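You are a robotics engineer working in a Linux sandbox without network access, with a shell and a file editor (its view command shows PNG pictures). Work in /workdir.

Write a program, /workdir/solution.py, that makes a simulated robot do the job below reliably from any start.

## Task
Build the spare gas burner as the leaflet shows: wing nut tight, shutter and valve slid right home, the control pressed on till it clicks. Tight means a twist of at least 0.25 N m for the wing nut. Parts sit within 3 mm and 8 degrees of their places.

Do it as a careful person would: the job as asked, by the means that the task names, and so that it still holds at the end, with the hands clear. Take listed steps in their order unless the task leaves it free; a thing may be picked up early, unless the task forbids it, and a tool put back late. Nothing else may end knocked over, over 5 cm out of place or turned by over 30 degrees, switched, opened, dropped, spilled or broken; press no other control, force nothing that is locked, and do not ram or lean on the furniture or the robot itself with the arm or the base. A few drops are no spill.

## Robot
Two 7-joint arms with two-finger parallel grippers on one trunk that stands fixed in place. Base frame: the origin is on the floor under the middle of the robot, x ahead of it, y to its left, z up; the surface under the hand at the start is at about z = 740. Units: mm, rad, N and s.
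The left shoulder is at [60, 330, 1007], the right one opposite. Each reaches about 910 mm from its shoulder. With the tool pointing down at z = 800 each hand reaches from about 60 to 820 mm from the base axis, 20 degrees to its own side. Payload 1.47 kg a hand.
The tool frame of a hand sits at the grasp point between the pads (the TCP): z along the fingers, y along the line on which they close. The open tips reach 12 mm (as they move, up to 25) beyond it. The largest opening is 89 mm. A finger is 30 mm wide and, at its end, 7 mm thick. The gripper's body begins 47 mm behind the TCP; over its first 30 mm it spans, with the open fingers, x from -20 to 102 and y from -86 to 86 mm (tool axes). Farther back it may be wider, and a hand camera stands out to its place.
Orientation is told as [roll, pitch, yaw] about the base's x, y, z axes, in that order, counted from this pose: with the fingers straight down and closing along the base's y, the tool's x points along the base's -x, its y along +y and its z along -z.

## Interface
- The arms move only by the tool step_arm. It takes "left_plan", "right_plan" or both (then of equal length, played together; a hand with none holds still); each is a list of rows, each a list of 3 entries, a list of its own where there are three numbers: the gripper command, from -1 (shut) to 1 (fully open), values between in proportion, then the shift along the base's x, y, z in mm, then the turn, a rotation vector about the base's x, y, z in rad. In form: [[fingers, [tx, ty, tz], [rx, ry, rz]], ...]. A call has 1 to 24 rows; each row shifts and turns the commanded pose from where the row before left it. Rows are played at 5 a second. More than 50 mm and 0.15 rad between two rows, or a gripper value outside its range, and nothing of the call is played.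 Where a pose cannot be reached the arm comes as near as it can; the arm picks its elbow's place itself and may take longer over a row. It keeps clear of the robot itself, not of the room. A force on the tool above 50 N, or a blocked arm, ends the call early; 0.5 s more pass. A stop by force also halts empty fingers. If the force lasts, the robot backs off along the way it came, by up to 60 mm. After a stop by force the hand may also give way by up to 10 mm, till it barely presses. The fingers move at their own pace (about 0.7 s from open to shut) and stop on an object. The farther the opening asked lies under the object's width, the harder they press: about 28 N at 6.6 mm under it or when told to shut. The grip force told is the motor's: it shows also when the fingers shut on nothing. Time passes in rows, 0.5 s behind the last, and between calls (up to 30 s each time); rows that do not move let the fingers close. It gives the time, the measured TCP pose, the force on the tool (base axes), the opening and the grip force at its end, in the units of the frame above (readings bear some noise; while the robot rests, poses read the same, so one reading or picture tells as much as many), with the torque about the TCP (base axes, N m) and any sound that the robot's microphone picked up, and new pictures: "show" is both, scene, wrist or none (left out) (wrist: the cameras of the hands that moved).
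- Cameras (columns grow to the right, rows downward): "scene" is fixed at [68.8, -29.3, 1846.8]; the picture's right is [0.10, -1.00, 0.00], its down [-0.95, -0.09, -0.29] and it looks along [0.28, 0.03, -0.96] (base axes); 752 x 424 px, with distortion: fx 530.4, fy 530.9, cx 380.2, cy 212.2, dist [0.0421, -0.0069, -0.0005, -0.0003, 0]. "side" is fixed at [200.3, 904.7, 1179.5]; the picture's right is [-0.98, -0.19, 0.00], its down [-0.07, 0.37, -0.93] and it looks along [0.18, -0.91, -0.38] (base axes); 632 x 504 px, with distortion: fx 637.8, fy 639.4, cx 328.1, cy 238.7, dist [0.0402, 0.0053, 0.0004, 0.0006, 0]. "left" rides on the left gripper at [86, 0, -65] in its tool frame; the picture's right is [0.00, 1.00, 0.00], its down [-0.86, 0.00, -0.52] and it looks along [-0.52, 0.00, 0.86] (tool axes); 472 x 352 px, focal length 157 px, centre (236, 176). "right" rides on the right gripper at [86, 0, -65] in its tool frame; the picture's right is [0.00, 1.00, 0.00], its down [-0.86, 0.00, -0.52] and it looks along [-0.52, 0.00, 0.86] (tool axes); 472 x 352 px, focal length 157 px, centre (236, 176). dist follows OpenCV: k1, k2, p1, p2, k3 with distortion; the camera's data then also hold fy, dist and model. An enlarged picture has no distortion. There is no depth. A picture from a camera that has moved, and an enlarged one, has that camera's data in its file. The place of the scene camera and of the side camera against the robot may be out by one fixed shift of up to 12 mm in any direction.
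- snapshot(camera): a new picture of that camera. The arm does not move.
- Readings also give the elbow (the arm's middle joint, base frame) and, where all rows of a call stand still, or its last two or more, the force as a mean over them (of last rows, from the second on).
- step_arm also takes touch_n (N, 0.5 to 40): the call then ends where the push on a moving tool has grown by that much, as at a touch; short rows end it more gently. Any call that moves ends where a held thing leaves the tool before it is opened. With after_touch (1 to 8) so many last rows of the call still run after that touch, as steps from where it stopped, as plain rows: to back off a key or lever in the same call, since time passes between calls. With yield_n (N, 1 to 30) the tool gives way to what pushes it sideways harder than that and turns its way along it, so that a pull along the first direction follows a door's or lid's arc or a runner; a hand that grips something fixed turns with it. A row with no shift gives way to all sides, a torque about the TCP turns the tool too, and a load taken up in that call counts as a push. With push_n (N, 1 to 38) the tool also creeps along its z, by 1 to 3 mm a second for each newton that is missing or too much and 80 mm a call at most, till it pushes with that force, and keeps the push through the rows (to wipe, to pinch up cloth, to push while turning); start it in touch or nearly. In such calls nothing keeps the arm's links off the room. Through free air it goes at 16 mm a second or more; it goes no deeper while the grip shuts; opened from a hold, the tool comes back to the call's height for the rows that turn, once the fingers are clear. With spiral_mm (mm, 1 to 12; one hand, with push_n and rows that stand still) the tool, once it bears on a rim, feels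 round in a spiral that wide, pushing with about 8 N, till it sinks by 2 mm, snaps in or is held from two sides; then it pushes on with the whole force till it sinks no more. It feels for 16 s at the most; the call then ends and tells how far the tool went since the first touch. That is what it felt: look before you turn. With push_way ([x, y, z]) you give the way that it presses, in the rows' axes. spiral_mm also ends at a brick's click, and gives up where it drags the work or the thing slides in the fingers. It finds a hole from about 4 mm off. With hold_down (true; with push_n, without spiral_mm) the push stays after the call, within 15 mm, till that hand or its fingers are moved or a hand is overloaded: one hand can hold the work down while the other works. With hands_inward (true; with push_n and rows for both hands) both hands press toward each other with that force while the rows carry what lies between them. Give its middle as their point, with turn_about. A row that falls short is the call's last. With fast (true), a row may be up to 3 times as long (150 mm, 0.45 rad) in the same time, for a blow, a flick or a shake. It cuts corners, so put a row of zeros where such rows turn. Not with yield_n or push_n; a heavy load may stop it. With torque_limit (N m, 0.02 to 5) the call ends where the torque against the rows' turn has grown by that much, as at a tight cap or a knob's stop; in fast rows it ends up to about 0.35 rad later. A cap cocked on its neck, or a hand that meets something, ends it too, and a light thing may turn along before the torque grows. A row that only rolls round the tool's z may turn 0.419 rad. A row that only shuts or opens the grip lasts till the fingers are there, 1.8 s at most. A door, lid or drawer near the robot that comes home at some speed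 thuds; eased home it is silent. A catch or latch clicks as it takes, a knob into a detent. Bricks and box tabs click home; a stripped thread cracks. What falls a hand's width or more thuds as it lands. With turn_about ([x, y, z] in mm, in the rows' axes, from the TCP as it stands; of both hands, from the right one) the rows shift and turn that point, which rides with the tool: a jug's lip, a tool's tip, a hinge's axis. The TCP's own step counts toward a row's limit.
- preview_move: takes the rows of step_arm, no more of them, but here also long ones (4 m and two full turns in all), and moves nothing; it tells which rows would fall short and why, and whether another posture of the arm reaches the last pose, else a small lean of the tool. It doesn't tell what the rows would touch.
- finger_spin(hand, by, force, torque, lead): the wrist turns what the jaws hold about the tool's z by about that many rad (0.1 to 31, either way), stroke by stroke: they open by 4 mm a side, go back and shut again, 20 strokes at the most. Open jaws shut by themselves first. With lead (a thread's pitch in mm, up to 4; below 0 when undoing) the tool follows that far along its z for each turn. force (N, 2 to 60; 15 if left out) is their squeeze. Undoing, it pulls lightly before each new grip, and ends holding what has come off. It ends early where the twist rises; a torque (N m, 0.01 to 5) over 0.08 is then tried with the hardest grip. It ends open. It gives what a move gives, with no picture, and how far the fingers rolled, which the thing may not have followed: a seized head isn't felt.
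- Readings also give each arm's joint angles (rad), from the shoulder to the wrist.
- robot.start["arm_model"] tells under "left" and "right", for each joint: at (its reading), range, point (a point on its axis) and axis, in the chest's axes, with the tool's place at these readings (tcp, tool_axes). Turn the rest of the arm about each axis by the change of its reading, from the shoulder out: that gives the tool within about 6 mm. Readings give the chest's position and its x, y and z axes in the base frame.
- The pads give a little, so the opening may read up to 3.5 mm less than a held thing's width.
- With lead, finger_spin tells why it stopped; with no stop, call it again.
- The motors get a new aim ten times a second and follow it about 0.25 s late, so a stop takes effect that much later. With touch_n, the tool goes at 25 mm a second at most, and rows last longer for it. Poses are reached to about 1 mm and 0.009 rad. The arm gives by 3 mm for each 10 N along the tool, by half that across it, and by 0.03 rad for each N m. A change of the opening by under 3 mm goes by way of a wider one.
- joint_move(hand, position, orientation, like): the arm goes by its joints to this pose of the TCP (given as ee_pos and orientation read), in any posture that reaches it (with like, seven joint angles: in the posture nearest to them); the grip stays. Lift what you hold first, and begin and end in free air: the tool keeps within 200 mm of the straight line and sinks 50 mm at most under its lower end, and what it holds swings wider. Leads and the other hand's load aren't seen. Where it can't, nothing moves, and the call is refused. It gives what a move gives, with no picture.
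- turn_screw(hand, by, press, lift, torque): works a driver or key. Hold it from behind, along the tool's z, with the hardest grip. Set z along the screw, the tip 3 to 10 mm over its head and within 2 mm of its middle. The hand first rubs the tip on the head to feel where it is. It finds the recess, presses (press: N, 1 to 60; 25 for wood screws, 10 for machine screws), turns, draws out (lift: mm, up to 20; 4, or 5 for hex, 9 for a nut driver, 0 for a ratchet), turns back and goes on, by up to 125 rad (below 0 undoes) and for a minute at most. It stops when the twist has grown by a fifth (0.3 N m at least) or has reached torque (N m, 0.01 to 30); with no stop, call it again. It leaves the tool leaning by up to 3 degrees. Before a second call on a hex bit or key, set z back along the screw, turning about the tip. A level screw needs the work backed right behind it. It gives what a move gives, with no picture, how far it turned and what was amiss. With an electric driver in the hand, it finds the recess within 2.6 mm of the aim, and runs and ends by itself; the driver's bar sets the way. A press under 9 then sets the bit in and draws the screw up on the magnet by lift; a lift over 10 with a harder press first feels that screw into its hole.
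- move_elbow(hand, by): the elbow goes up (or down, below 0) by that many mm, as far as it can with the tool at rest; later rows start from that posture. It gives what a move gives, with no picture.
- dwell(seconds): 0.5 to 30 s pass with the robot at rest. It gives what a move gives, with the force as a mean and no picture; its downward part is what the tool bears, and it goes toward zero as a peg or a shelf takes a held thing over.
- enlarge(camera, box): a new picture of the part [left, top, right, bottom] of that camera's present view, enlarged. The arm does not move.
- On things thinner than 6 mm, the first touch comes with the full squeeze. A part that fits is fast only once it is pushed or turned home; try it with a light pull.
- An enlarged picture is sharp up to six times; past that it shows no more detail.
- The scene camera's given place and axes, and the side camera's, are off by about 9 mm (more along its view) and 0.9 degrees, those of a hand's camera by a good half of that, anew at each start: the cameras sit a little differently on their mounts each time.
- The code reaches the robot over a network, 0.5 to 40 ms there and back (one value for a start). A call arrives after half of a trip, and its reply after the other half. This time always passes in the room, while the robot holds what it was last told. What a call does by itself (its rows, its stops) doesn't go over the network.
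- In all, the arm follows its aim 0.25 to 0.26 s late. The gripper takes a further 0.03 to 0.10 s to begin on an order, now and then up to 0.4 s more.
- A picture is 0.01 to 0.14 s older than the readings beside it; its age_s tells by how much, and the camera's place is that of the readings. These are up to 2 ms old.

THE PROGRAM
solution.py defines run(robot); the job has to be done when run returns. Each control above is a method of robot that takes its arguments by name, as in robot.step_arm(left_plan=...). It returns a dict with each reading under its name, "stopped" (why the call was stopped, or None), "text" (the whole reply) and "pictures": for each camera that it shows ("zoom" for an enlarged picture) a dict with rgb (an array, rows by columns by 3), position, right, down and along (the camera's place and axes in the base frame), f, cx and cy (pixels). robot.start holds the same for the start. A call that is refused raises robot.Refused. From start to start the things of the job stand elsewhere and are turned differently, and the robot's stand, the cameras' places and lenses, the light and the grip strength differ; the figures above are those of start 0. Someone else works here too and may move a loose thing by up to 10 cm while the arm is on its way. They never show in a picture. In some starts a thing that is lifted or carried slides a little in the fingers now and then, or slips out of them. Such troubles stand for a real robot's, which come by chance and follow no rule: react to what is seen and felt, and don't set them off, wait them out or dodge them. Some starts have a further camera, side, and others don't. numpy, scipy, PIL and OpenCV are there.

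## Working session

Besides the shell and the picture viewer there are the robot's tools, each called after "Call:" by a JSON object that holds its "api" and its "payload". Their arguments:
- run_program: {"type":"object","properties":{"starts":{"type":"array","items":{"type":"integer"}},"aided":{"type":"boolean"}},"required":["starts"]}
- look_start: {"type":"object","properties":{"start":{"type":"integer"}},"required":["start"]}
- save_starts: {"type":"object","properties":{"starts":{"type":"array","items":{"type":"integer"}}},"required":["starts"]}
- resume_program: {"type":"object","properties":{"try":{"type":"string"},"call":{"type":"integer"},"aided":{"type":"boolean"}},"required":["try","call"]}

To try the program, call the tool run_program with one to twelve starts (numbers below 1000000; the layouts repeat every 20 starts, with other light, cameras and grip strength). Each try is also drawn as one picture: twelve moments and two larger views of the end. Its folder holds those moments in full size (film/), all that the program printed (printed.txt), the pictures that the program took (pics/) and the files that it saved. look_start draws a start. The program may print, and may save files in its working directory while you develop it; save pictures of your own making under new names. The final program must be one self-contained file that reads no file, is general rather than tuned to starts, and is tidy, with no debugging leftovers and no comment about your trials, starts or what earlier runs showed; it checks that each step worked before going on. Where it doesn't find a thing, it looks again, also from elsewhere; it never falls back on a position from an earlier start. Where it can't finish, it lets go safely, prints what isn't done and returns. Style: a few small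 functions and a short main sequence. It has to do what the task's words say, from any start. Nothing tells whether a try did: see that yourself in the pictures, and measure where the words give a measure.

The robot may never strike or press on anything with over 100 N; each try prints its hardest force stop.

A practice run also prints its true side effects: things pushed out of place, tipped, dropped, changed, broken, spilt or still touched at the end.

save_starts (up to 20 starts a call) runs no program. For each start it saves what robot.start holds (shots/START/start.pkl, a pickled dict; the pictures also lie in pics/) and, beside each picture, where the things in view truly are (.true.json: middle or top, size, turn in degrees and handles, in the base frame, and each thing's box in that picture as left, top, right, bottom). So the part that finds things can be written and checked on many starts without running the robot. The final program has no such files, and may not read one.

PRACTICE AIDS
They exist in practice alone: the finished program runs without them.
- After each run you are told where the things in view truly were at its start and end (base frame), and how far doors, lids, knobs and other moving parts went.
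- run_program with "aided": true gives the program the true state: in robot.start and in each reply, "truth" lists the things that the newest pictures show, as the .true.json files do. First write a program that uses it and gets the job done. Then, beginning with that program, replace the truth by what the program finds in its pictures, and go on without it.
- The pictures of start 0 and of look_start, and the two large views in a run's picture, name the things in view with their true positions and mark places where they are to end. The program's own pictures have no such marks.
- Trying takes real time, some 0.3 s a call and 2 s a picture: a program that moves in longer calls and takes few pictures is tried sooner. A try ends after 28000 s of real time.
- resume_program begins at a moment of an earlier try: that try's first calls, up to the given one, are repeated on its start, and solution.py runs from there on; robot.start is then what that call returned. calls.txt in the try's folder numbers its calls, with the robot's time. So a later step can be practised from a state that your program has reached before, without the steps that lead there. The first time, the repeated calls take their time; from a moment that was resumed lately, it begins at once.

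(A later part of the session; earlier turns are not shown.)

View /tmp/m.png

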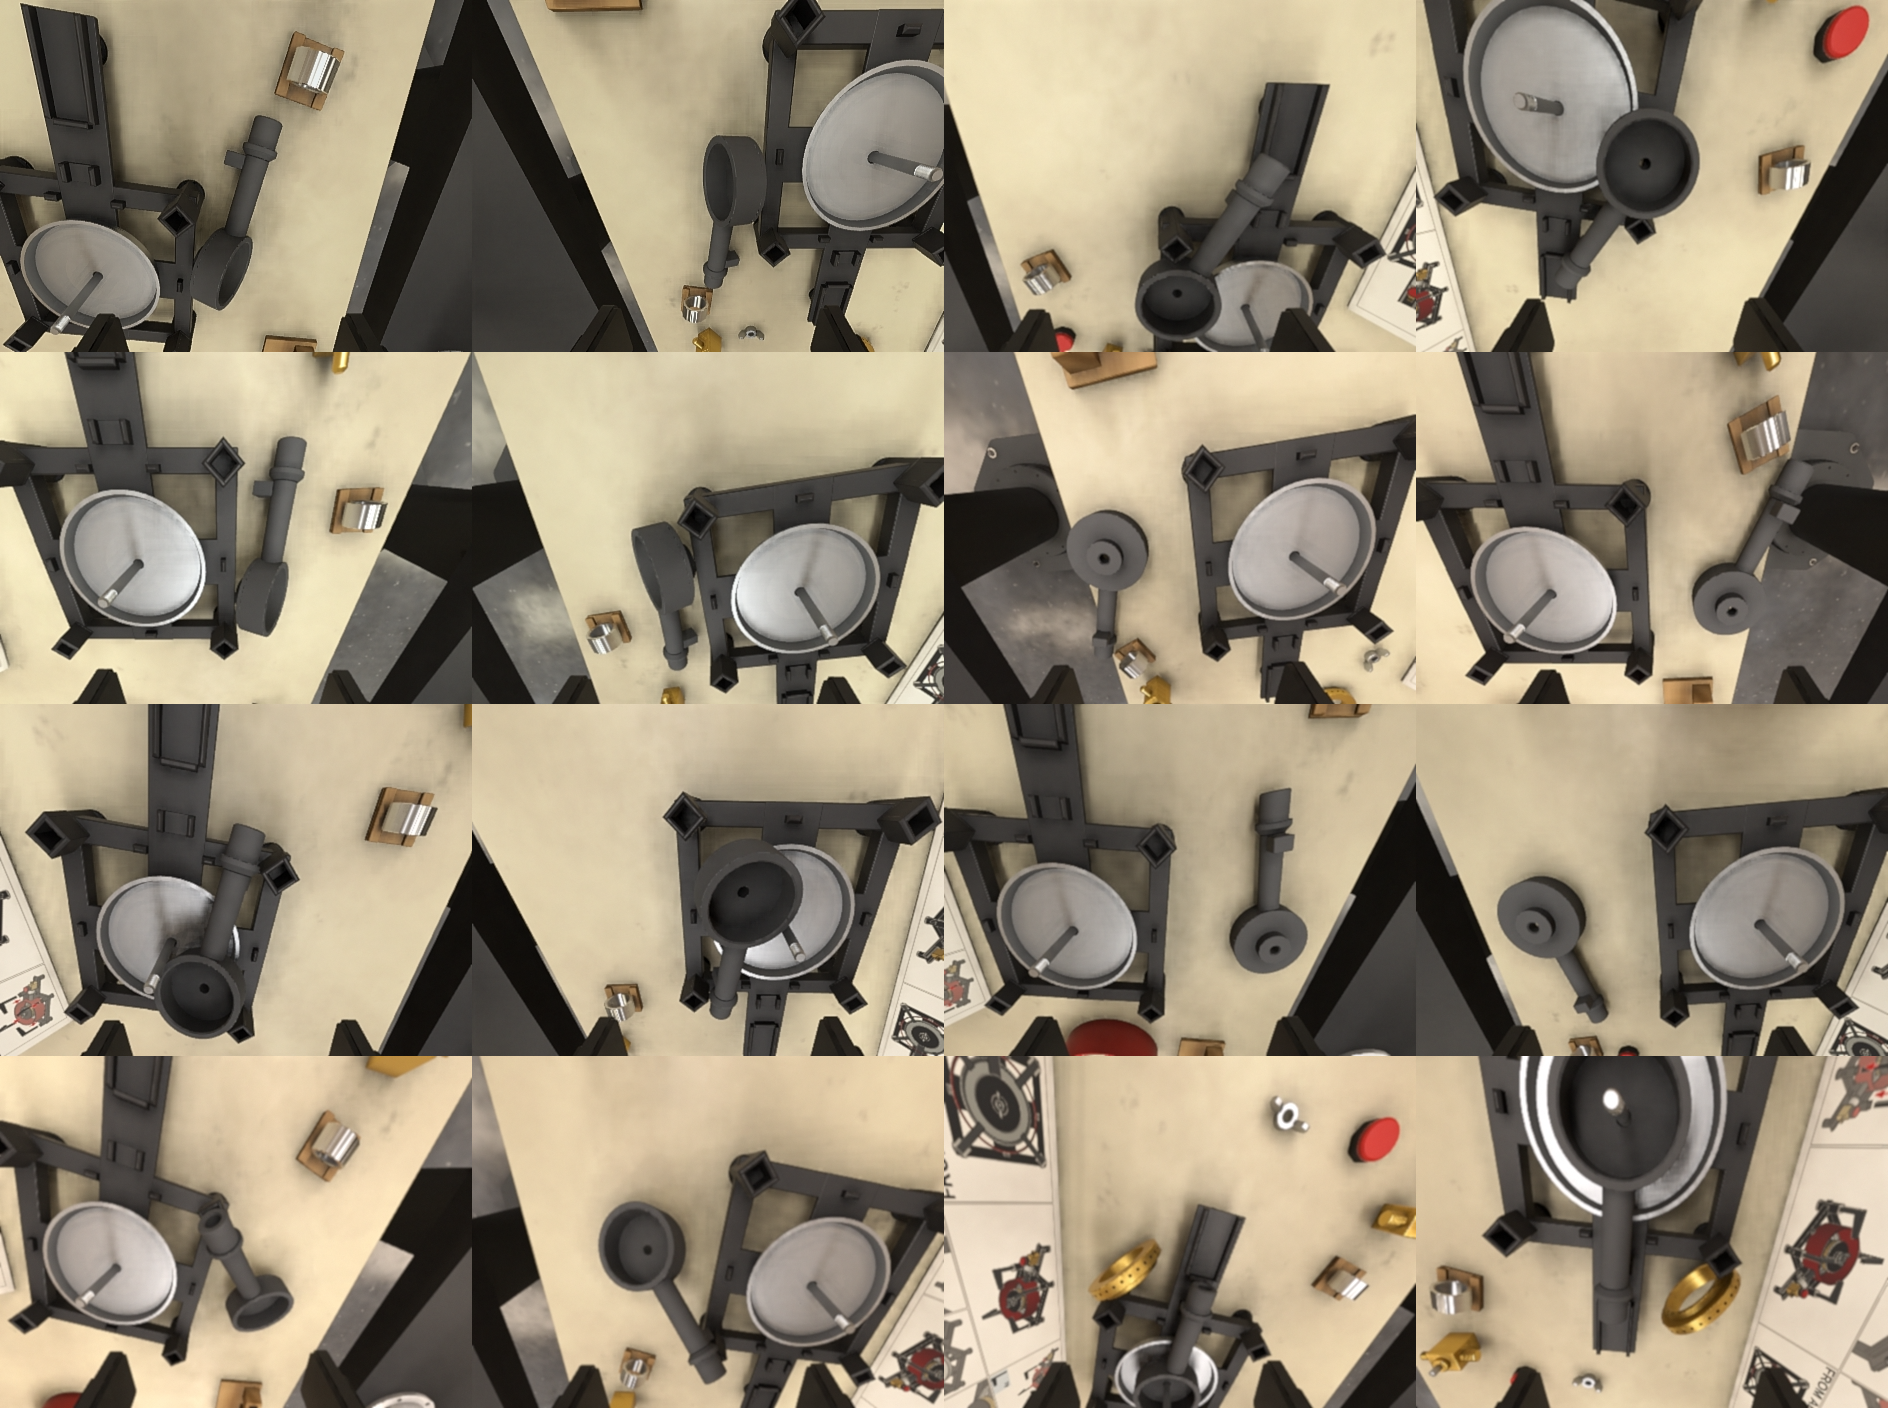

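```bash
cd /workdir; ls; wc -l src/*; cat f.sh b.sh; cat src/a_geom.py src/b_parts.py
```

```text
b.sh
base0.py
dev_log.py
dev_run.py
dev_run_main.py
dev_truth.py
dump.py
e1.py
ed.py
f.sh
fg.py
he.py
he0.pkl
he1.pkl
he2.pkl
mont.py
n.sh
o1.txt
o2.txt
off.py
pics
pm.py
pm2.py
pm3.py
refine.py
rf.py
runs
shots
solution.py
src
src_v1
src_v2
src_v3
st.py
start0
sv.py
t_a.py
t_b.py
t_c.py
t_d.py
t_e.py
t_f.py
t_g.py
t_h.py
t_i.py
t_s.py
t_search.py
tri.py
v.py
  155 src/a_geom.py
  142 src/b_parts.py
  240 src/c_vision.py
  202 src/d_arm.py
  176 src/e_scene.py
   88 src/f_plan.py
  355 src/g_job.py
   14 src/h_main.py
 1372 total
cd /workdir; cat src/*.py | grep -v '^ *note(' > ${1:-solution.py}; python -m pyflakes ${1:-solution.py} 2>/dev/null; python -m py_compile ${1:-solution.py}; grep -n "note" ${1:-solution.py}; wc ${1:-solution.py}
# b.sh [last [run first]]
cd /workdir; cat src/*.py dev_log.py dev_run.py > solution.py
python - "$@" <<'P'
import sys,pickle
a=sys.argv[1:];r=None
if len(a)>1: c,r=pickle.load(open(f'runs/{a[1]}/states.pkl','rb'))[int(a[2])];print('resume at call',c)
import os;open('solution.py','a').write(f'DROPS={os.environ.get("DROPS","[]")};SPAN={os.environ.get("SPAN","(0,.3)")};LAST={a[0] if a else 99}\nRESUME={r!r}\n')
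P
python -c "import solution"
"""Builds the gas burner of the leaflet.

Every part is described by a small 3-D model whose edges are fitted to the pictures of the hand cameras:
on the bench, in the fingers and at its place. Poses are 4 x 4 matrices, lengths are mm, angles rad.
"""
import contextlib
import functools
import itertools
from collections import namedtuple

import cv2
import numpy as np
from scipy.ndimage import maximum_filter1d, uniform_filter1d
from scipy.optimize import least_squares
from scipy.spatial.distance import cdist
from scipy.spatial.transform import Rotation

PI = np.pi
BENCH = 740.0
STILL = np.zeros(6)


# ---------------------------------------------------------------- poses

def shift(x=0.0, y=0.0, z=0.0):
    pose = np.eye(4)
    pose[:3, 3] = x, y, z
    return pose


def turn(x=0.0, y=0.0, z=0.0):
    pose = np.eye(4)
    pose[:3, :3] = cv2.Rodrigues(np.array([x, y, z], float))[0]
    return pose


def inverse(pose):
    return np.linalg.inv(pose)


def carry(pose, points):
    return np.asarray(points, float) @ pose[:3, :3].T + pose[:3, 3]


def nudged(pose, step):
    """The pose shifted by step[:3] and turned about its own origin by step[3:], both in base axes."""
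    moved = turn(*step[3:6]) @ pose
    moved[:3, 3] = pose[:3, 3] + step[:3]
    return moved


def step_between(start, goal):
    rotation = Rotation.from_matrix(goal[:3, :3] @ start[:3, :3].T)
    return np.r_[goal[:3, 3] - start[:3, 3], rotation.as_rotvec()]


def heading(pose):
    return np.arctan2(pose[1, 0], pose[0, 0])


def spun_like(pose, other):
    """The pose turned about its own z to be most like the other."""
    return pose @ turn(z=heading(inverse(pose) @ other))


def apart(one, other):
    """How far two poses differ, a turn of 0.02 rad counting as 1 mm."""
    return length(step_between(one, other) * (1, 1, 1, 50, 50, 50))


def length(vectors):
    return np.linalg.norm(vectors, axis=-1)


def unit(vectors):
    return vectors / (length(vectors)[..., None] + 1e-12)


# ---------------------------------------------------------------- shapes

def lathe(profile, sides=40, pose=np.eye(4)):
    """A solid turned about z from (radius, height) pairs, as a stack of rings."""
    angle = (np.arange(sides) + 0.5) * 2 * PI / sides
    grow = np.sqrt(2) if sides == 4 else 1 + (PI / sides) ** 2 / 3
    return carry(pose, [np.c_[grow * r * np.cos(angle), grow * r * np.sin(angle), np.full(sides, z)]
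                        for r, z in profile])


def slab(outline, y0, y1):
    """A solid drawn along y from a convex, anticlockwise outline of (x, z) pairs."""
    outline = np.array(outline, float)
    middle = np.broadcast_to(outline.mean(0), outline.shape)
    return np.array([np.insert(ring, 1, y, axis=1)
                     for ring, y in ((middle, y1), (outline, y1), (outline, y0), (middle, y0))])


def block(x0, x1, y0, y1, z0, z1):
    return slab([(x0, z0), (x1, z0), (x1, z1), (x0, z1)], y0, y1)


class Shape:
    """Triangles of some solids, and points along their edges with the two faces that meet there."""

    def __init__(self, solids, spacing=2.0):
        triangles, edges = [], []
        for a in solids:
            b, d = np.roll(a, -1, 1), np.roll(a, -1, 0)
            c = np.roll(b, -1, 0)
            normal = unit(np.cross(c - a, d - b))
            triangles += [np.stack(t, 2).reshape(-1, 3, 3) for t in ((a, b, c), (a, c, d))]
            edges += [np.stack((a, end, normal, np.roll(normal, 1, axis)), 2).reshape(-1, 4, 3)
                      for end, axis in ((b, 0), (d, 1))]
        triangles, self.edges = np.concatenate(triangles), np.concatenate(edges)
        normals = np.cross(triangles[:, 1] - triangles[:, 0], triangles[:, 2] - triangles[:, 0])
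        real = length(normals) > 1e-6
        self.triangles, self.normals = triangles[real], unit(normals[real])
        self.levels = np.sum(self.normals * self.triangles[:, 0], 1)
        self.corners = np.unique(self.triangles.reshape(-1, 3), axis=0)
        self.middle = (self.corners.min(0) + self.corners.max(0)) / 2
        self.radius = length(self.corners - self.middle).max()
        bend = np.sum(self.edges[:, 2] * self.edges[:, 3], 1)
        sizes = length(self.edges[:, 1] - self.edges[:, 0]) * (bend < 0.9999)
        ends = np.cumsum(sizes)
        marks = np.arange(spacing / 2, ends[-1], spacing)
        self.edge_of = np.searchsorted(ends, marks)
        self.share = 1 - (ends[self.edge_of] - marks) / sizes[self.edge_of]
        start, end, self.left, self.right = self.edges[self.edge_of].transpose(1, 0, 2)
        self.points, self.tangents = start + (end - start) * self.share[:, None], unit(end - start)
        self.sharp = bend[self.edge_of] < 0.85

    def cast(self, eye, points):
        """For rays from the eye to the points: the first triangle met (or -1), and how far before the point."""
        facing = np.flatnonzero(self.normals @ eye - self.levels > 1e-3)
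        if not len(facing) or not len(points):
            return np.full(len(points), -1), np.full(len(points), -np.inf)
        to_weights = np.linalg.inv(self.triangles[facing] - eye).astype(np.float32)
        rays = (points - eye).astype(np.float32)
        a, b, c = (rays @ np.ascontiguousarray(to_weights[:, :, k].T) for k in range(3))
        nearness = (a + b + c) * (np.minimum(np.minimum(a, b), c) > -1e-5)
        first, most = nearness.argmax(1), nearness.max(1)
        return np.where(most > 0, facing[first], -1), length(rays) * (1 - 1 / np.maximum(most, 1e-6))

    def visible_edges(self, eye):
        """The edge points that show from the eye, and which of them stand against the background."""
        left, right = (np.sum(n * (eye - self.points), 1) > 0 for n in (self.left, self.right))
        chosen = np.flatnonzero((left != right) | (self.sharp & left))
        chosen = chosen[self.cast(eye, self.points[chosen])[1] < 0.7]
        points = self.points[chosen]
        aside = 0.5 * unit(np.cross(self.tangents[chosen], points - eye))
        one, other = self.cast(eye, points + aside)[0], self.cast(eye, points - aside)[0]
        outline = (one < 0) | (other < 0)
        flush = ((np.sum(self.normals[one] * self.normals[other], 1) > 0.95)
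                 & (np.abs(self.levels[one] - self.levels[other]) < 0.6))
        shown = outline | ~flush
        return chosen[shown], outline[shown]


# ---------------------------------------------------------------- the parts

OPEN = 89.0
UPRIGHT, DOWN, ALONG_X = np.eye(4), turn(y=PI), turn(y=PI / 2)
SOCKETS = [turn(z=PI / 4 + k * PI / 2) @ shift(112) for k in range(4)]
HOLDER_SLOTS = [shift(0, y, 8) for y in (66, 22, -22, -66)]


def stand_solids():
    solids = [block(-89.7, 195.2, -21.8, 21.8, 36, 40), block(-21.9, 21.9, -89.7, 89.7, 36, 40),
              lathe([(0, 40), (3.9, 40), (3.9, 113.4), (3, 116.3), (0, 116.3)], 16),
              block(131.5, 135, -12, 12, 40, 47.6)]
    for k, socket in enumerate(SOCKETS):
        solids += [carry(turn(z=k * PI / 2), block(72.8, 89.7, -80, 80, 22.8, 40)),
                   lathe([(0, 3), (10.2, 3), (10.2, 69.4), (7.2, 69.4), (7.2, 40), (0, 40)], 4, socket),
                   lathe([(0, 0), (13.8, 0), (13.8, 3), (0, 3)], 14, socket)]
    for side in (1, -1):
        solids += [block(135.2, 195.2, 14.8 * side - 2.5, 14.8 * side + 2.5, 40, 47),
                   block(91.4, 105.2, 10.8 * side - 2.1, 10.8 * side + 2.1, 40, 49.8)]
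    return solids


def shield_solids():
    angle = np.radians(np.r_[np.linspace(13.2, 346.8, 46), 346.81, 360, 373.19])
    low, top = np.r_[np.zeros(46), np.full(3, 45.6)], np.full(49, 60.2)
    return [np.array([np.c_[r * np.cos(angle), r * np.sin(angle), z]
                      for r, z in ((72.5, low), (75.5, low), (75.5, top), (72.5, top))])]


def holder_solids():
    return [block(-54.5, 15.5, -85, 85, 0, 7)] + [
        lathe([(7, 7), (12.3, 7), (12.3, 40), (7, 40)], 4, shift(0, slot[1, 3])) for slot in HOLDER_SLOTS]


WING = slab([(6.8, 3), (14, 3.3), (19.3, 11.4), (17.5, 18.4), (12.2, 18.6), (6.8, 10.3)], -1.9, 1.9)
SOLIDS = {
    "stand": stand_solids(),
    "drip pan": [lathe([(5, 0), (58.5, 0), (62.4, 13.9), (59.2, 13.9), (56.7, 2.8), (5, 2.8)], 48)],
    "casting": [lathe([(4.9, 13.5), (38, 13.5), (38, 39), (31.9, 39), (31.9, 17), (4.9, 17)]),
                lathe([(0, 36), (10.4, 36), (10.4, 104.4), (14.9, 109.4), (14.9, 113.6), (11.8, 113.6),
                       (11.8, 135.1), (0, 135.1)], 24, shift(z=26.7) @ ALONG_X),
                block(92.7, 104.3, -7.2, 7.2, 0, 17)],
    "flame ring": [lathe([(27.4, 0), (31, 0), (31, 5.8), (40, 5.8), (40, 17.1), (27.4, 17.1)])],
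    "cap": [lathe([(4.9, 0), (41.3, 0), (41.3, 3), (14, 4), (14, 13.4), (4.9, 13.4)])],
    "wing nut": [lathe([(4.6, 0), (8.2, 0), (8.2, 10.4), (4.6, 10.4)], 24), WING, carry(turn(z=PI), WING)],
    "wind shield": shield_solids(),
    "shutter": [lathe([(13.8, -9.9), (16.3, -9.9), (16.3, 9.9), (13.8, 9.9)], 32)],
    "shutter rest": [block(-20, 20, -20, 20, 0, 4), block(-20, 20, 11.5, 20, 4, 9.2), block(-20, 20, -20, -11.5, 4, 9.2)],
    "valve": [block(-15, 15, -11.8, 11.8, 0, 40),
              lathe([(0, 40), (7.8, 40), (7.8, 46.9), (3.45, 46.9), (3.45, 58.1), (2.4, 59), (0, 59)], 20),
              lathe([(0, -31.3), (2.9, -31.3), (5, -29.5), (5, -15), (0, -15)], 16, shift(z=28.2) @ ALONG_X),
              lathe([(0, 15), (6.8, 15), (6.8, 29.7), (0, 29.7)], 16, shift(z=28.2) @ ALONG_X)],
    "control": [lathe([(0, 0), (15.6, 0), (15.6, 12.4), (15.2, 12.4), (15.2, 15.6), (13, 18.1), (0, 18.1)], 32)],
    "pot support": [block(-6, 6, -6, 6, 0, 73), slab([(-57.6, 83.2), (-6, 73), (6, 73), (6, 92.5), (-57.6, 92.5)], -6, 6)],
    "holder": holder_solids(),
    "leaflet": [carry(turn(y=0.6), block(0, 4, y, y + 70, z, z + 80)) for y in range(-210, 210, 70) for z in range(2, 320, 80)],
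}
SHUTTER_ON_REST = shift(z=21.4) @ ALONG_X


def tip_reach(opening):
    """How far the finger tips reach beyond the TCP: they swing on links of 55 mm."""
    return np.sqrt(55 ** 2 - (opening / 2 - 9) ** 2) - 30


def hand_boxes(opening):
    """Pads, knuckles, links, body, camera and wrist as (x0, x1, y0, y1, z0, z1) in the tool frame."""
    tip, half = tip_reach(opening), opening / 2
    finger = [(-15, 15, half, half + 7, tip - 37, tip), (-15, 15, half + 2, half + 18, tip - 50, tip - 31),
              (-18, 18, min(half + 2, 20), max(half + 32, 58), -47, tip - 50)]
    return finger + [(x0, x1, -y1, -y0, z0, z1) for x0, x1, y0, y1, z0, z1 in finger] + [
        (-40, 40, -70, 70, -150, -47), (40, 104, -25, 25, -150, -47), (-60, 60, -60, 60, -310, -150)]


@functools.cache
def hand_corners(opening):
    return np.array([corner for box in hand_boxes(opening) for corner in itertools.product(box[:2], box[2:4], box[4:])])


# A grasp: the tool's pose on the part, the width held, the opening on the way in, and how makeshift it is:
# 0 is the proper grasp, 1 will do, 2 only serves to turn the part over on the bench.
Grasp = namedtuple("Grasp", "tool width opening cost")
Part = namedtuple("Part", "solids shape colours spins grasps attitudes")


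def grasps(point, width, yaws=(0, PI), pitches=(0,), lean=0.0, around=(0,), depth=0.0, aside=0.0, cost=0.0):
    """Grasps with the finger tips at that point of a part, or so much beyond and beside it."""
    return [Grasp(turn(z=place) @ shift(*point) @ turn(y=lean) @ turn(z=yaw) @ turn(y=pitch) @ DOWN
                  @ shift(aside, 0, depth - tip_reach(width)), width, min(width + 14, OPEN), cost)
            for place in around for yaw in yaws for pitch in pitches]


def part(name, colours, spins=(UPRIGHT,), holds=(), lies=(UPRIGHT,)):
    """spins are the turns that leave it looking the same; lies are the ways it can lie, the usual one first."""
    shape = Shape(SOLIDS[name], np.sqrt(Shape(SOLIDS[name]).radius) / 4.5)
    attitudes = [shift(z=BENCH - carry(way, shape.corners)[:, 2].min()) @ way for way in lies]
    return name, Part(SOLIDS[name], shape, colours, spins, holds, attitudes)


ROUND = [turn(z=k * PI / 12) for k in range(24)]
TWO_WAYS = ROUND[::12]
ACROSS, SLANT = (PI / 2, -PI / 2), -0.66
SIDES = [turn(x=angle) for angle in ACROSS]
PARTS = dict([
    part("stand", ["dark"]),
    part("leaflet", ["paper"]),
    part("holder", ["wood", "dark"]),
    part("shutter rest", ["wood", "steel"], TWO_WAYS),
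    part("drip pan", ["steel"], ROUND, grasps((57.8, 0, 4.3), 3.6, ACROSS, lean=0.235)),
    part("casting", ["dark"], holds=grasps((57, 0, 17), 20.8)),
    part("flame ring", ["brass"], ROUND, grasps((0, 0, 5.5), 79.6, [0])),
    part("cap", ["dark"], ROUND, grasps((0, 0, 5.5), 27.2, [0])),
    part("wing nut", ["steel", "dark"], TWO_WAYS, grasps((0, 0, 3), 16.5, [0])
         + grasps((0, 0, 11.4), 38, [PI / 2], [SLANT], depth=1.6, aside=4, cost=2)
         + grasps((0, 0, 11.4), 38, [PI / 2], (2, -2), depth=2.5, cost=2), [UPRIGHT, SIDES[0], turn(x=2.23)]),
    part("wind shield", ["red"], holds=[grasp for side in (1, -1) for grasp in grasps(
        (74, 0, 44), 3.6, [-side * PI / 2], around=side * np.radians([90, 120, 150, 180]))]),
    part("shutter", ["steel"], ROUND + [DOWN @ spin for spin in ROUND], grasps((0, 0, 6), 32.6, [0], ACROSS, depth=8)
         + grasps((0, 0, 5), 32.6, [0], [SLANT + PI / 2], depth=5, aside=2, cost=1), [ALONG_X, UPRIGHT]),
    part("valve", ["brass"], lies=[UPRIGHT, *SIDES, turn(y=0.97), turn(y=-1.0)], holds=grasps((0, 0, 12), 23.8)
         + grasps((0, 0, 28), 23.8, cost=1) + grasps((0, 0, 22), 23.8, pitches=(0.5, -0.5), depth=8, cost=2)
         + grasps((-0.8, 0, 28.2), 61, ACROSS, [SLANT], depth=6, aside=7, cost=2)
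         + grasps((-0.8, 0, 28.2), 61, ACROSS, ACROSS, depth=8, cost=2)),
    part("control", ["red", "dark"], ROUND, grasps((0, 0, 3), 31.3, [0])
         + grasps((0, 0, 13), 31, [0], [SLANT], depth=3.4, aside=-1, cost=2)
         + grasps((0, 0, 5), 31, [0], [SLANT - PI / 2], depth=3.4, aside=2.4, cost=2), [UPRIGHT, ALONG_X, DOWN]),
    part("pot support", ["dark"], lies=[*SIDES, turn(y=-1.016)],
         holds=grasps((-25.8, 0, 88), 63.7, ACROSS, (0, 0.3, -0.3, 0.6, -0.6), depth=10)
         + grasps((-8, 0, 84), 12, [PI], (0, 0.3, -0.3, 0.55), depth=12, cost=1)
         + grasps((-25.8, 0, 87.8), 63.7, ACROSS, [-PI / 4], depth=3.4, aside=11.6, cost=1)
         + grasps((0, 0, 54), 12, ACROSS, ACROSS, depth=4)),
])


def kind(name):
    return PARTS[name.rstrip(" 1234")]


def is_round(name):
    return len(kind(name).spins) >= len(ROUND)
```

```bash
cd /workdir; cat src/c_vision.py src/d_arm.py
```

```text
# ---------------------------------------------------------------- seeing

ON_BENCH = np.array([30, 30, 1e-3, 1e-5, 1e-5, 0.5])
LOOSE = np.array([30, 30, 10, 0.03, 0.03, 0.5])
PINNED = np.array([0.05, 0.05, 3, 0.03, 0.03, 0.5])
TUMBLED = np.array([30, 30, 10, 0.3, 0.3, 0.5])
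MOUNT_PLAY = np.array([5, 5, 8, 0.01, 0.01, 0.01])
WORK_AREA = np.array([(190, 860), (-680, 680)])
PATCHES = 20
SEEN, GLIMPSED, LIKELY = 0.4, 0.33, 0.7
COLOURS = {
    "bench": lambda red, blue, light: (abs(red) < 0.12) & (abs(blue) < 0.13) & (light > -0.85),
    "paper": lambda red, blue, light: (blue > 0.03) & (light > -0.3),
    "dark": lambda red, blue, light: (light < -0.9) & (red < 0.3) | (light < 0) & (blue > 0.12) & (red < 0.1),
    "steel": lambda red, blue, light: (blue > 0.07) & (red < 0.1) & (light > -1.1),
    "brass": lambda red, blue, light: (blue < -0.13) & (red < 0.35) | (light > 0.15) & (blue < 0.1),
    "wood": lambda red, blue, light: (red > 0.12) & (red < 0.6) & (blue < -0.05),
    "red": lambda red, blue, light: (red > 0.3) & (blue > -0.15),
}


def sample(image, pixels):
    return cv2.remap(image, pixels.astype(np.float32), None, cv2.INTER_LINEAR, borderMode=cv2.BORDER_REPLICATE)


def camera_pose(picture):
    pose = shift(*picture["position"])
    pose[:3, :3] = Rotation.from_matrix(np.c_[picture["right"], picture["down"], picture["along"]]).as_matrix()
    return pose


class View:
    """A picture of a hand camera, with the pose of the hand that took it."""

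    def __init__(self, picture, arm):
        self.arm, self.tool = arm, arm.pose
        self.fingers = Shape([block(*box) for box in hand_boxes(arm.opening)[:-2]], 1000)
        self.image = cv2.GaussianBlur(np.asarray(picture["rgb"], np.float32), (0, 0), 0.9)
        self.grain = max(3.0 * np.median(length(self.image[::4, 2:] - self.image[::4, :-2])) / 2, 1.5)
        self.f, self.centre = picture["f"], np.array([picture["cx"], picture["cy"]]) - 0.5

    @property
    def camera(self):
        return self.tool @ self.arm.bracket @ self.arm.mount

    def project(self, points):
        local = carry(inverse(self.camera), points)
        return local[..., :2] / np.maximum(local[..., 2:], 1) * self.f + self.centre

    def shows(self, points, others=()):
        """Which points are in the picture and hidden neither by the fingers nor by the other things."""
        pixels = self.project(points)
        shown = np.all((pixels > 3) & (pixels < np.array(self.image.shape[1::-1]) - 4), 1)
        for shape, pose in [(self.fingers, self.tool), *others]:
            back = inverse(pose)
            shown[shown] = shape.cast(carry(back, self.camera[:3, 3]), carry(back, points[shown]))[1] < 1.5
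        return shown

    def match(self, shape, pose, others, spread):
        """Seeks the picture's edges across the shape's, some `spread` mm to each side.

        Gives the edge points, the way across each, how far off the seen edge is (mm) and how clear it is (0 to 1).
        """
        camera = self.camera
        chosen = shape.visible_edges(carry(inverse(pose), camera[:3, 3]))[0]
        chosen = chosen[self.shows(carry(pose, shape.points[chosen]), others)]
        points = carry(pose, shape.points[chosen])
        if not len(points):
            return points, points, np.zeros(0), np.zeros(0)
        pixels, local = self.project(points), carry(inverse(camera), points)
        along = unit(self.project(points + 0.1 * shape.tangents[chosen] @ pose[:3, :3].T) - pixels)
        across, scale = along[:, ::-1] * [1, -1], self.f / local[:, 2]
        width = np.maximum(spread * scale, 1.2)[:, None]
        steps = np.arange(-int(2.5 * width.max()) - 3, int(2.5 * width.max()) + 4)
        lines = [sample(self.image, (pixels + k * along)[:, None] + steps[:, None] * across[:, None]) for k in (-2, 0, 2)]
        slope = length(sum(lines)[:, 2:] - sum(lines)[:, :-2]) / 6
        before, here, after, steps = slope[:, :-2], slope[:, 1:-1], slope[:, 2:], steps[2:-2]
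        square = length(lines[2] - lines[0])[:, 2:-2] / 4 < 0.4 * here
        merit = ((here >= before) & (here > after) & (here > self.grain) & square) * here ** 0.4
        merit = merit * np.exp(-0.5 * (steps / width) ** 2)
        peak = np.arange(len(points)), merit.argmax(1)
        before, here, after = before[peak], here[peak], after[peak]
        miss = steps[peak[1]] + np.clip(0.5 * (before - after) / (before - 2 * here + after - 1e-6), -0.5, 0.5)
        ways = np.c_[across, -np.sum(across * local[:, :2], 1) / local[:, 2]] @ camera[:3, :3].T
        return points, ways, miss / scale, (merit[peak] > 0) * np.minimum(here / (4 * self.grain), 1)

    def from_above(self, low, high, height, cell, others=()):
        """The picture laid on the level plane at that height, and which of its cells nothing known covers."""
        x, y = np.meshgrid(np.arange(low[0], high[0], cell), np.arange(low[1], high[1], cell))
        points = np.dstack([x, y, np.full_like(x, height)])
        pixels = self.project(points)
        blur = 0.4 * cell * self.f / (self.camera[2, 3] - height)
        free = np.ones(self.image.shape[:2], np.float32)
        for shape, pose in [(self.fingers, self.tool), *others]:
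            triangles = carry(pose, shape.triangles)
            ahead = np.all(carry(inverse(self.camera), triangles)[..., 2] > 1, 1)
            for triangle in self.project(triangles[ahead]):
                cv2.fillConvexPoly(free, np.clip(triangle, -30000, 30000).astype(np.int32), 0)
        free[[0, -1]] = free[:, [0, -1]] = 0
        return sample(cv2.GaussianBlur(self.image, (0, 0), blur), pixels), sample(free, pixels) > 0.99

    def tints(self, image):
        """Redness, blueness and lightness against the bench's colour."""
        y = np.clip(self.camera[1, 3], -250, 250)
        colours, shown = self.from_above((330, y - 330), (690, y + 330), BENCH, 10)
        colours = colours[shown]
        bench = np.median(colours[colours[:, 0] >= np.median(colours[:, 0])], 0)
        red, green, blue = np.moveaxis(np.log((image + 6) / (bench + 6)), -1, 0)
        return red - green, blue - green, green

    def is_red(self, points):
        red, green, _ = sample(self.image, self.project([points]))[0].T + 6
        return red > 1.5 * green


def trust(miss, clarity, spread):
    return 4 * clarity / (1 + (miss / (0.6 * spread)) ** 2)


def levers(frame, points, ways):
    """How each edge point moves across its edge for a shift along, and a turn about, the frame's axes."""
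    return np.c_[ways @ frame[:3, :3], np.cross(points - frame[:3, 3], ways) @ frame[:3, :3]]


def fit(shape, pose, views, others=(), slack=ON_BENCH, frame=None, spread=3.0, tolerance=0.6):
    """Draws the shape onto the pictures' edges; slack is how far it may shift and turn in the frame's axes.

    Gives the pose and the share of its edges that the pictures bear out.
    """
    frame = shift(*pose[:3, 3]) if frame is None else frame
    in_frame, total = inverse(frame) @ pose, np.zeros(6)
    for spread in np.geomspace(spread, tolerance, 4 + int(0.8 * spread / tolerance)):
        points, ways, miss, clarity = map(np.concatenate, zip(*[v.match(shape, pose, others, spread) for v in views]))
        if len(points) < 20:
            return pose, 0.0
        rows, step = levers(frame, points, ways), np.zeros(6)
        for _ in range(3):
            weighted = rows.T * trust(miss - rows @ step, clarity, spread)
            step = np.linalg.solve(weighted @ rows + np.diag(slack ** -2.0), weighted @ miss - total / slack ** 2)
        total += step
        pose = frame @ nudged(np.eye(4), total) @ in_frame
    return pose, np.mean((clarity > 0) & (np.abs(miss - rows @ step) < tolerance))


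def best(fits):
    return max(fits, key=lambda found: found[1])


def best_fit(shape, pose, views, others, guesses=(STILL,), frame=None, check=None, **options):
    """The best of the fits that begin at the pose nudged by each guess, in the frame's axes.

    A check may put it right by colour, where a part's edges look much the same in several poses.
    """
    frame = shift(*pose[:3, 3]) if frame is None else frame
    starts = [frame @ nudged(np.eye(4), np.array(guess, float)) for guess in guesses]
    found, score = best(fit(shape, start @ inverse(frame) @ pose, views, others, frame=start, **options) for start in starts)
    better = check(found, views, others) if check and score > SEEN else found
    return (found, score) if better is found else fit(shape, better, views, others, **options)


def calibrate(arm, views, shape, pose):
    """Finds how the camera sits on the hand, from pictures of one thing on the bench. Gives that thing's fit."""
    def misses(steps):
        arm.mount = nudged(np.eye(4), steps[:6])
        points = carry(nudged(pose, np.r_[steps[6:8], 0, 0, 0, steps[8]]), shape.points[::20])
        return np.concatenate([(view.project(points) - pixels).ravel() for view, pixels in seen])

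    steps = np.zeros(9)
    for spread in (7, 3, 1.5):
        start = nudged(pose, np.r_[steps[6:8], 0, 0, 0, steps[8]])
        fits = [fit(shape, start, [view], slack=LOOSE, spread=spread) for view in views]
        seen = [(view, view.project(carry(found, shape.points[::20])))
                for view, (found, score) in zip(views, fits) if score > 0.6 * max(s for _, s in fits)]
        steps = least_squares(lambda s: np.r_[misses(s), s[:6] / MOUNT_PLAY], steps, x_scale="jac", loss="soft_l1").x
        arm.mount = nudged(np.eye(4), steps[:6])
    return fit(shape, start, views)


def edge_maps(image, grain):
    """For eight directions, how well an edge of that direction shows at or next to each cell."""
    dx, dy = (cv2.Sobel(image, cv2.CV_32F, *order, scale=1 / 8) for order in ((1, 0), (0, 1)))
    double = np.sum((dx + 1j * dy) ** 2, 2)
    clarity = np.clip((np.sqrt(np.abs(double)) - 0.7 * grain) / 9, 0, 1)
    maps = [clarity * np.maximum(-np.cos(np.angle(double) - k * PI / 4), 0) ** 2 for k in range(8)]
    return np.array([0.7 * cv2.dilate(m, np.ones((3, 3))) + 0.3 * m for m in maps], np.float32)


def template(shape, pose, eye, height):
    """Where the shape's edges, its inside and the bench round it fall on a level plane, seen from the eye."""
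    def flat(points):
        rays = carry(pose, points) - eye
        return eye[:2] + rays[:, :2] * (height - eye[2]) / rays[:, 2:]

    local_eye = carry(inverse(pose), eye)
    chosen, outline = shape.visible_edges(local_eye)
    points, tangents = shape.points[chosen], shape.tangents[chosen]
    along = flat(points + 0.1 * tangents) - flat(points)
    direction = np.round(np.arctan2(along[:, 1], along[:, 0]) * 8 / PI).astype(int) % 8
    aside = unit(np.cross(tangents, points - local_eye))[outline]
    near, far = (np.r_[points[outline] + k * aside, points[outline] - k * aside] for k in shape.radius * np.array([0.05, 0.14]))
    return (flat(points), direction, flat(near[shape.cast(local_eye, near)[0] >= 0]),
            flat(far[shape.cast(local_eye, far)[0] < 0]))


def search(shape, colours, attitudes, area, view, others):
    """Tries the shape in each attitude all over the area. Gives (merit, pose) of each patch's best try."""
    cell, eye = np.clip(shape.radius / 20, 1.2, 8), view.camera[:3, 3]
    height, half = min(carry(attitudes[0], shape.middle)[2], BENCH + 55), int(np.ceil(max(30, 0.3 * min(shape.radius, 150)) / cell))
    ahead, margin = unit(view.camera[:2, 2]), 2 * shape.radius + 2 * half * cell
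    patches = np.array(list(itertools.product(*[np.arange(a + half * cell, b + half * cell, 2 * half * cell) for a, b in area])))
    patches = patches[np.abs((patches - eye[:2]) @ ahead - 140) < 200]
    if not len(patches):
        return []
    origin = patches.min(0) - margin
    image, shown = view.from_above(origin, patches.max(0) + margin, height, cell, others)
    tints = view.tints(image)
    own = (np.any([COLOURS[colour](*tints) for colour in colours], 0) & shown).astype(np.float32)
    layers = np.concatenate([edge_maps(image, view.grain), [own, COLOURS["bench"](*tints)]]) * shown
    window = np.lib.stride_tricks.sliding_window_view(layers, (2 * half + 1,) * 2, (1, 2))

    def mean_at(layer, points):
        x, y = np.clip(np.round((points - origin) / cell).astype(int) - half, 0, np.array(window.shape[2:0:-1]) - 1).T
        return window[layer, y, x].sum(0) / max(len(x), 1)

    def attempt(patch, attitude):
        pose = shift(*patch - carry(attitude, shape.middle)[:2]) @ attitude
        edge, direction, inside, around = template(shape, pose, eye, height)
        merit = 0.6 * mean_at(direction, edge) + 0.2 * mean_at(8, inside) + 0.2 * mean_at(9, around)
        row, column = np.unravel_index(merit.argmax(), merit.shape)
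        return merit.max(), shift((column - half) * cell, (row - half) * cell) @ pose

    size = int(shape.radius / cell)
    edges, colour = (cv2.blur(layer, (int(1.8 * size),) * 2) for layer in (layers[:8].max(0), own))
    promise = edges * (0.15 + colour) * (cv2.blur(layers[9] + np.float32(0.5) * ~shown, (4 * size,) * 2)) ** 2
    columns, rows = ((patches - origin) / cell).astype(int).T
    promise = cv2.dilate(promise, np.ones((2 * half + 1,) * 2))[rows, columns]
    return [max((attempt(patches[k], attitude) for attitude in attitudes), key=lambda t: t[0])
            for k in np.argsort(-promise)[:PATCHES] if promise[k] > 0.002]


# ---------------------------------------------------------------- the arms

FULL_STRETCH = 640.0
UPPER_ARM, FOREARM, WRIST_ASIDE, WRIST_BACK = 298.0, 351.0, 76.0, 247.0


class Setback(Exception):
    """A step went wrong; another attempt may mend it."""


class Defeat(Exception):
    """The job cannot go on."""


class Arm:
    """One arm with its gripper and camera."""

    def __init__(self, robot, readings, name):
        self.robot, self.readings, self.name = robot, readings, name
        self.side = 1 if name == "left" else -1
        self.shoulder = np.add(robot.start["chest position"], (60, 330 * self.side, 0))
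        self.home = shift(350, 560 * self.side, 1020) @ turn(z=1.9 * self.side) @ DOWN
        self.lens = robot.snapshot(camera=name)["pictures"][name]
        self.bracket = inverse(self.pose) @ camera_pose(self.lens)
        self.mount, self.held, self.asked = np.eye(4), np.eye(4), OPEN

    @property
    def pose(self):
        pose = shift(*self.readings[self.name + "_ee_pos"])
        pose[:3, :3] = Rotation.from_euler("xyz", self.readings[self.name + "_orientation"]).as_matrix()
        return pose @ DOWN

    @property
    def load(self):
        """The pose of what the fingers hold."""
        return self.pose @ self.held

    @property
    def opening(self):
        return self.readings[self.name + "_width"]

    @property
    def holding(self):
        return self.asked == 0 and self.opening > 2

    @property
    def wound(self):
        """Whether the shoulder has drifted toward a posture from which the arm cannot stretch."""
        return abs(self.readings[self.name + "_joint angles"][2]) > 0.8

    @property
    def force(self):
        return np.array(self.readings[self.name + "_wrist_force"])

    @property
    def torque(self):
        return self.readings[self.name + "_torque"][2]

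    def play(self, steps, opening=None, **options):
        """Plays the steps (shift and turn) as rows. Gives why they were stopped, or None."""
        self.asked, before = self.asked if opening is None else min(opening, OPEN), self.opening
        grip = float(np.clip(2 * self.asked / OPEN - 1, -1, 1))
        rows = [[grip, [float(v) for v in step[:3]], [float(v) for v in step[3:]]] for step in steps]
        for first in range(0, len(rows), 24):
            self.readings.update(self.robot.step_arm(**{self.name + "_plan": rows[first:first + 24]}, **options))
            if self.readings["stopped"]:
                break
        if "left the tool" in (self.readings["stopped"] or ""):
            raise Setback("it slipped out of the fingers")
        if opening is None and self.asked == 0 and abs(self.opening - before) > 3:
            raise Setback("it slid in the fingers")
        return self.readings["stopped"]

    def bearing(self, pose):
        """The direction of the wrist from the shoulder."""
        x, y = (carry(pose, (0, 0, -WRIST_BACK)) - self.shoulder)[:2]
        return np.arctan2(y, x)

    def posture(self, pose):
        """The places of elbow and wrist joint at that pose, with the elbow up."""
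        elbow, behind = self.shoulder, carry(pose, (0, 0, -WRIST_BACK))
        for _ in range(2):
            wrist = behind + WRIST_ASIDE * unit(pose[:3, :2] @ ((elbow - behind) @ pose[:3, :2]))
            span, way = length(wrist - self.shoulder), unit(wrist - self.shoulder)
            along = np.clip((UPPER_ARM ** 2 - FOREARM ** 2 + span ** 2) / (2 * span), -UPPER_ARM, UPPER_ARM)
            elbow = self.shoulder + along * way + np.sqrt(UPPER_ARM ** 2 - along ** 2) * unit((0, 0, 1) - way[2] * way)
        return elbow, wrist

    def stretch(self, pose):
        return length(self.posture(pose)[1] - self.shoulder)

    def twist(self, pose):
        """The last joint's angle, 0 to 2 pi: its stops lie where the camera faces the elbow."""
        x, y = (self.posture(pose)[0] - pose[:3, 3]) @ pose[:3, :2]
        return self.side * np.arctan2(y, x) % (2 * PI)

    def strain(self, pose):
        """How awkward the pose is: above 1 at the ends of the arm's reach, turn and bend, or across the trunk."""
        elbow, wrist = self.posture(pose)
        stretch, twist = length(wrist - self.shoulder), abs(self.twist(pose) - 3.05)
        bend = np.linalg.det([unit(wrist - elbow), pose[:3, 2], turn(z=self.bearing(pose))[:3, 1]])
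        return (max(stretch - 540, 0) ** 2 / 1e4 + max(stretch - FULL_STRETCH, 125 - stretch, 0)
                + (twist / 2.7) ** 4 + 30 * max(twist - 2.6, 0) + 60 * max(0.15 - bend, 0)
                + (1 + pose[2, 2]) * (3 + max(280 - stretch, 0) / 7) + max(-self.side * self.bearing(pose), 0) ** 8)

    def within_reach(self, pose):
        """The pose, drawn toward the shoulder as far as need be."""
        for _ in range(80):
            if self.stretch(pose) > FULL_STRETCH:
                pose = shift(*4 * unit((self.shoulder - pose[:3, 3])[:2])) @ pose
        return pose

    def yaw(self, pose):
        """The hand's turn about the vertical, counted so that it jumps only at the last joint's stops."""
        rough = self.bearing(pose) + self.side * self.twist(pose)
        rest = turn(z=-rough) @ pose @ DOWN
        return rough + np.arctan2(rest[1, 0] - rest[0, 1], rest[0, 0] + rest[1, 1])

    def path(self, start, goal):
        """Poses along a straight line; the hand turns the way round that keeps off the last joint's stops."""
        yaws = [self.yaw(start), self.yaw(goal)]
        leans = [step_between(DOWN, turn(z=-yaw) @ p)[3:] for yaw, p in zip(yaws, (start, goal))]
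        travel = goal[:3, 3] - start[:3, 3]
        count = int(max(length(travel) / 30, (abs(yaws[1] - yaws[0]) + length(leans[1] - leans[0])) / 0.14)) + 1
        return [shift(*start[:3, 3] + s * travel) @ turn(z=yaws[0] + s * (yaws[1] - yaws[0]))
                @ turn(*leans[0] + s * (leans[1] - leans[0])) @ DOWN for s in np.linspace(0, 1, count + 1)]

    def move(self, *goals, **options):
        """Moves through the goals in free air."""
        steps = [step_between(a, b) for leg in itertools.pairwise([self.pose, *goals]) for a, b in itertools.pairwise(self.path(*leg))]
        if self.play(steps + [STILL], **options):
            raise Setback(f"the {self.name} hand met something")

    def swing(self, goal):
        """Goes to the pose by the joints, into the posture with the elbow up, if there is a way."""
        angles = Rotation.from_matrix((goal @ DOWN)[:3, :3]).as_euler("xyz")
        like = [float(-self.side * self.bearing(goal)), 0.2, 0.0, 2.0, 0.0, 1.0, float(self.twist(goal) - PI)]
        with contextlib.suppress(self.robot.Refused):
            self.readings.update(self.robot.joint_move(hand=self.name, position=goal[:3, 3].tolist(),
                                                       orientation=angles.tolist(), like=like))

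    def settle(self, goal, held=np.eye(4)):
        """Brings the tool, or what it holds, as near to the goal as the arm's smallest steps allow."""
        for _ in range(6):
            error = step_between(self.pose @ held, goal)
            if length(error[3:]) > 0.012:
                step = step_between(self.pose, goal @ inverse(held))
            else:
                step = np.r_[np.round(error[:3]) * (np.abs(error[:3]) > 0.58), 0, 0, 0]
            if not step.any():
                note("      err", _, error)
                return
            if length(step[:3]) > 40 or length(step[3:]) > 0.5:
                raise Setback(f"the {self.name} arm did not get where it was sent")
            self.slide(step, 10)
        note("      unsettled", error)

    def slide(self, way, touch):
        """Moves straight by that way, or till something resists with `touch` N. Tells whether something did."""
        step = np.r_[way, 0, 0, 0][:6]
        count = int(max(length(step[:3]) / 3, length(step[3:]) / 0.1)) + 1
        return self.play([step / count] * count, touch_n=touch)

    def lean(self, way, force):
        """Creeps along the way till the tool presses with that force."""
        for _ in range(6):
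            if -self.force @ way < force:
                self.play([np.r_[way, 0, 0, 0], STILL, STILL])

    def spin(self, angle, stride=0.3, **options):
        """Turns about the vertical. Tells whether something stopped that."""
        count = int(abs(angle) / stride) + 1
        return self.play([(0, 0, 0, 0, 0, angle / count)] * count, **options)

    def enlarged(self, box):
        return self.robot.enlarge(camera=self.name, box=[int(v) for v in box])["pictures"]["zoom"]

    def look(self, points):
        """An enlarged picture of these points and a little round them."""
        size = np.array(self.lens["rgb"].shape[1::-1])
        local = carry(inverse(self.pose @ self.bracket @ self.mount), points)
        pixels = np.clip(local[:, :2] / np.maximum(local[:, 2:], 1) * self.lens["f"] + size / 2, 0, size)
        extent = size * np.clip(np.max((1.15 * np.ptp(pixels, axis=0) + 16) / size), 1 / 6, 1)
        corner = np.clip((pixels.min(0) + pixels.max(0) - extent) / 2, 0, size - extent)
        return View(self.enlarged([*corner, *corner + extent]), self)

    def panorama(self):
        """The camera's whole view, put together from four enlarged pictures."""
        whole = self.robot.snapshot(camera=self.name)["pictures"][self.name]
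        rows, columns = whole["rgb"].shape[:2]
        image = cv2.resize(whole["rgb"], None, fx=2, fy=2)
        for left, top in itertools.product((0, columns // 2), (0, rows // 2)):
            tile = self.enlarged((left, top, left + columns // 2, top + rows // 2))
            scale = 2 * whole["f"] / tile["f"]
            place = [[scale, 0, 2 * whole["cx"] - 0.5 - scale * (tile["cx"] - 0.5)],
                     [0, scale, 2 * whole["cy"] - 0.5 - scale * (tile["cy"] - 0.5)]]
            warped = cv2.warpAffine(tile["rgb"], np.array(place), (2 * columns, 2 * rows), borderMode=cv2.BORDER_REPLICATE)
            quarter = np.s_[2 * top:2 * top + rows, 2 * left:2 * left + columns]
            image[quarter] = np.minimum(warped[quarter] * (image[quarter].mean() / warped[quarter].mean()), 255)
        return View(dict(tile, rgb=image, f=2 * whole["f"], cx=2 * whole["cx"], cy=2 * whole["cy"]), self)
```

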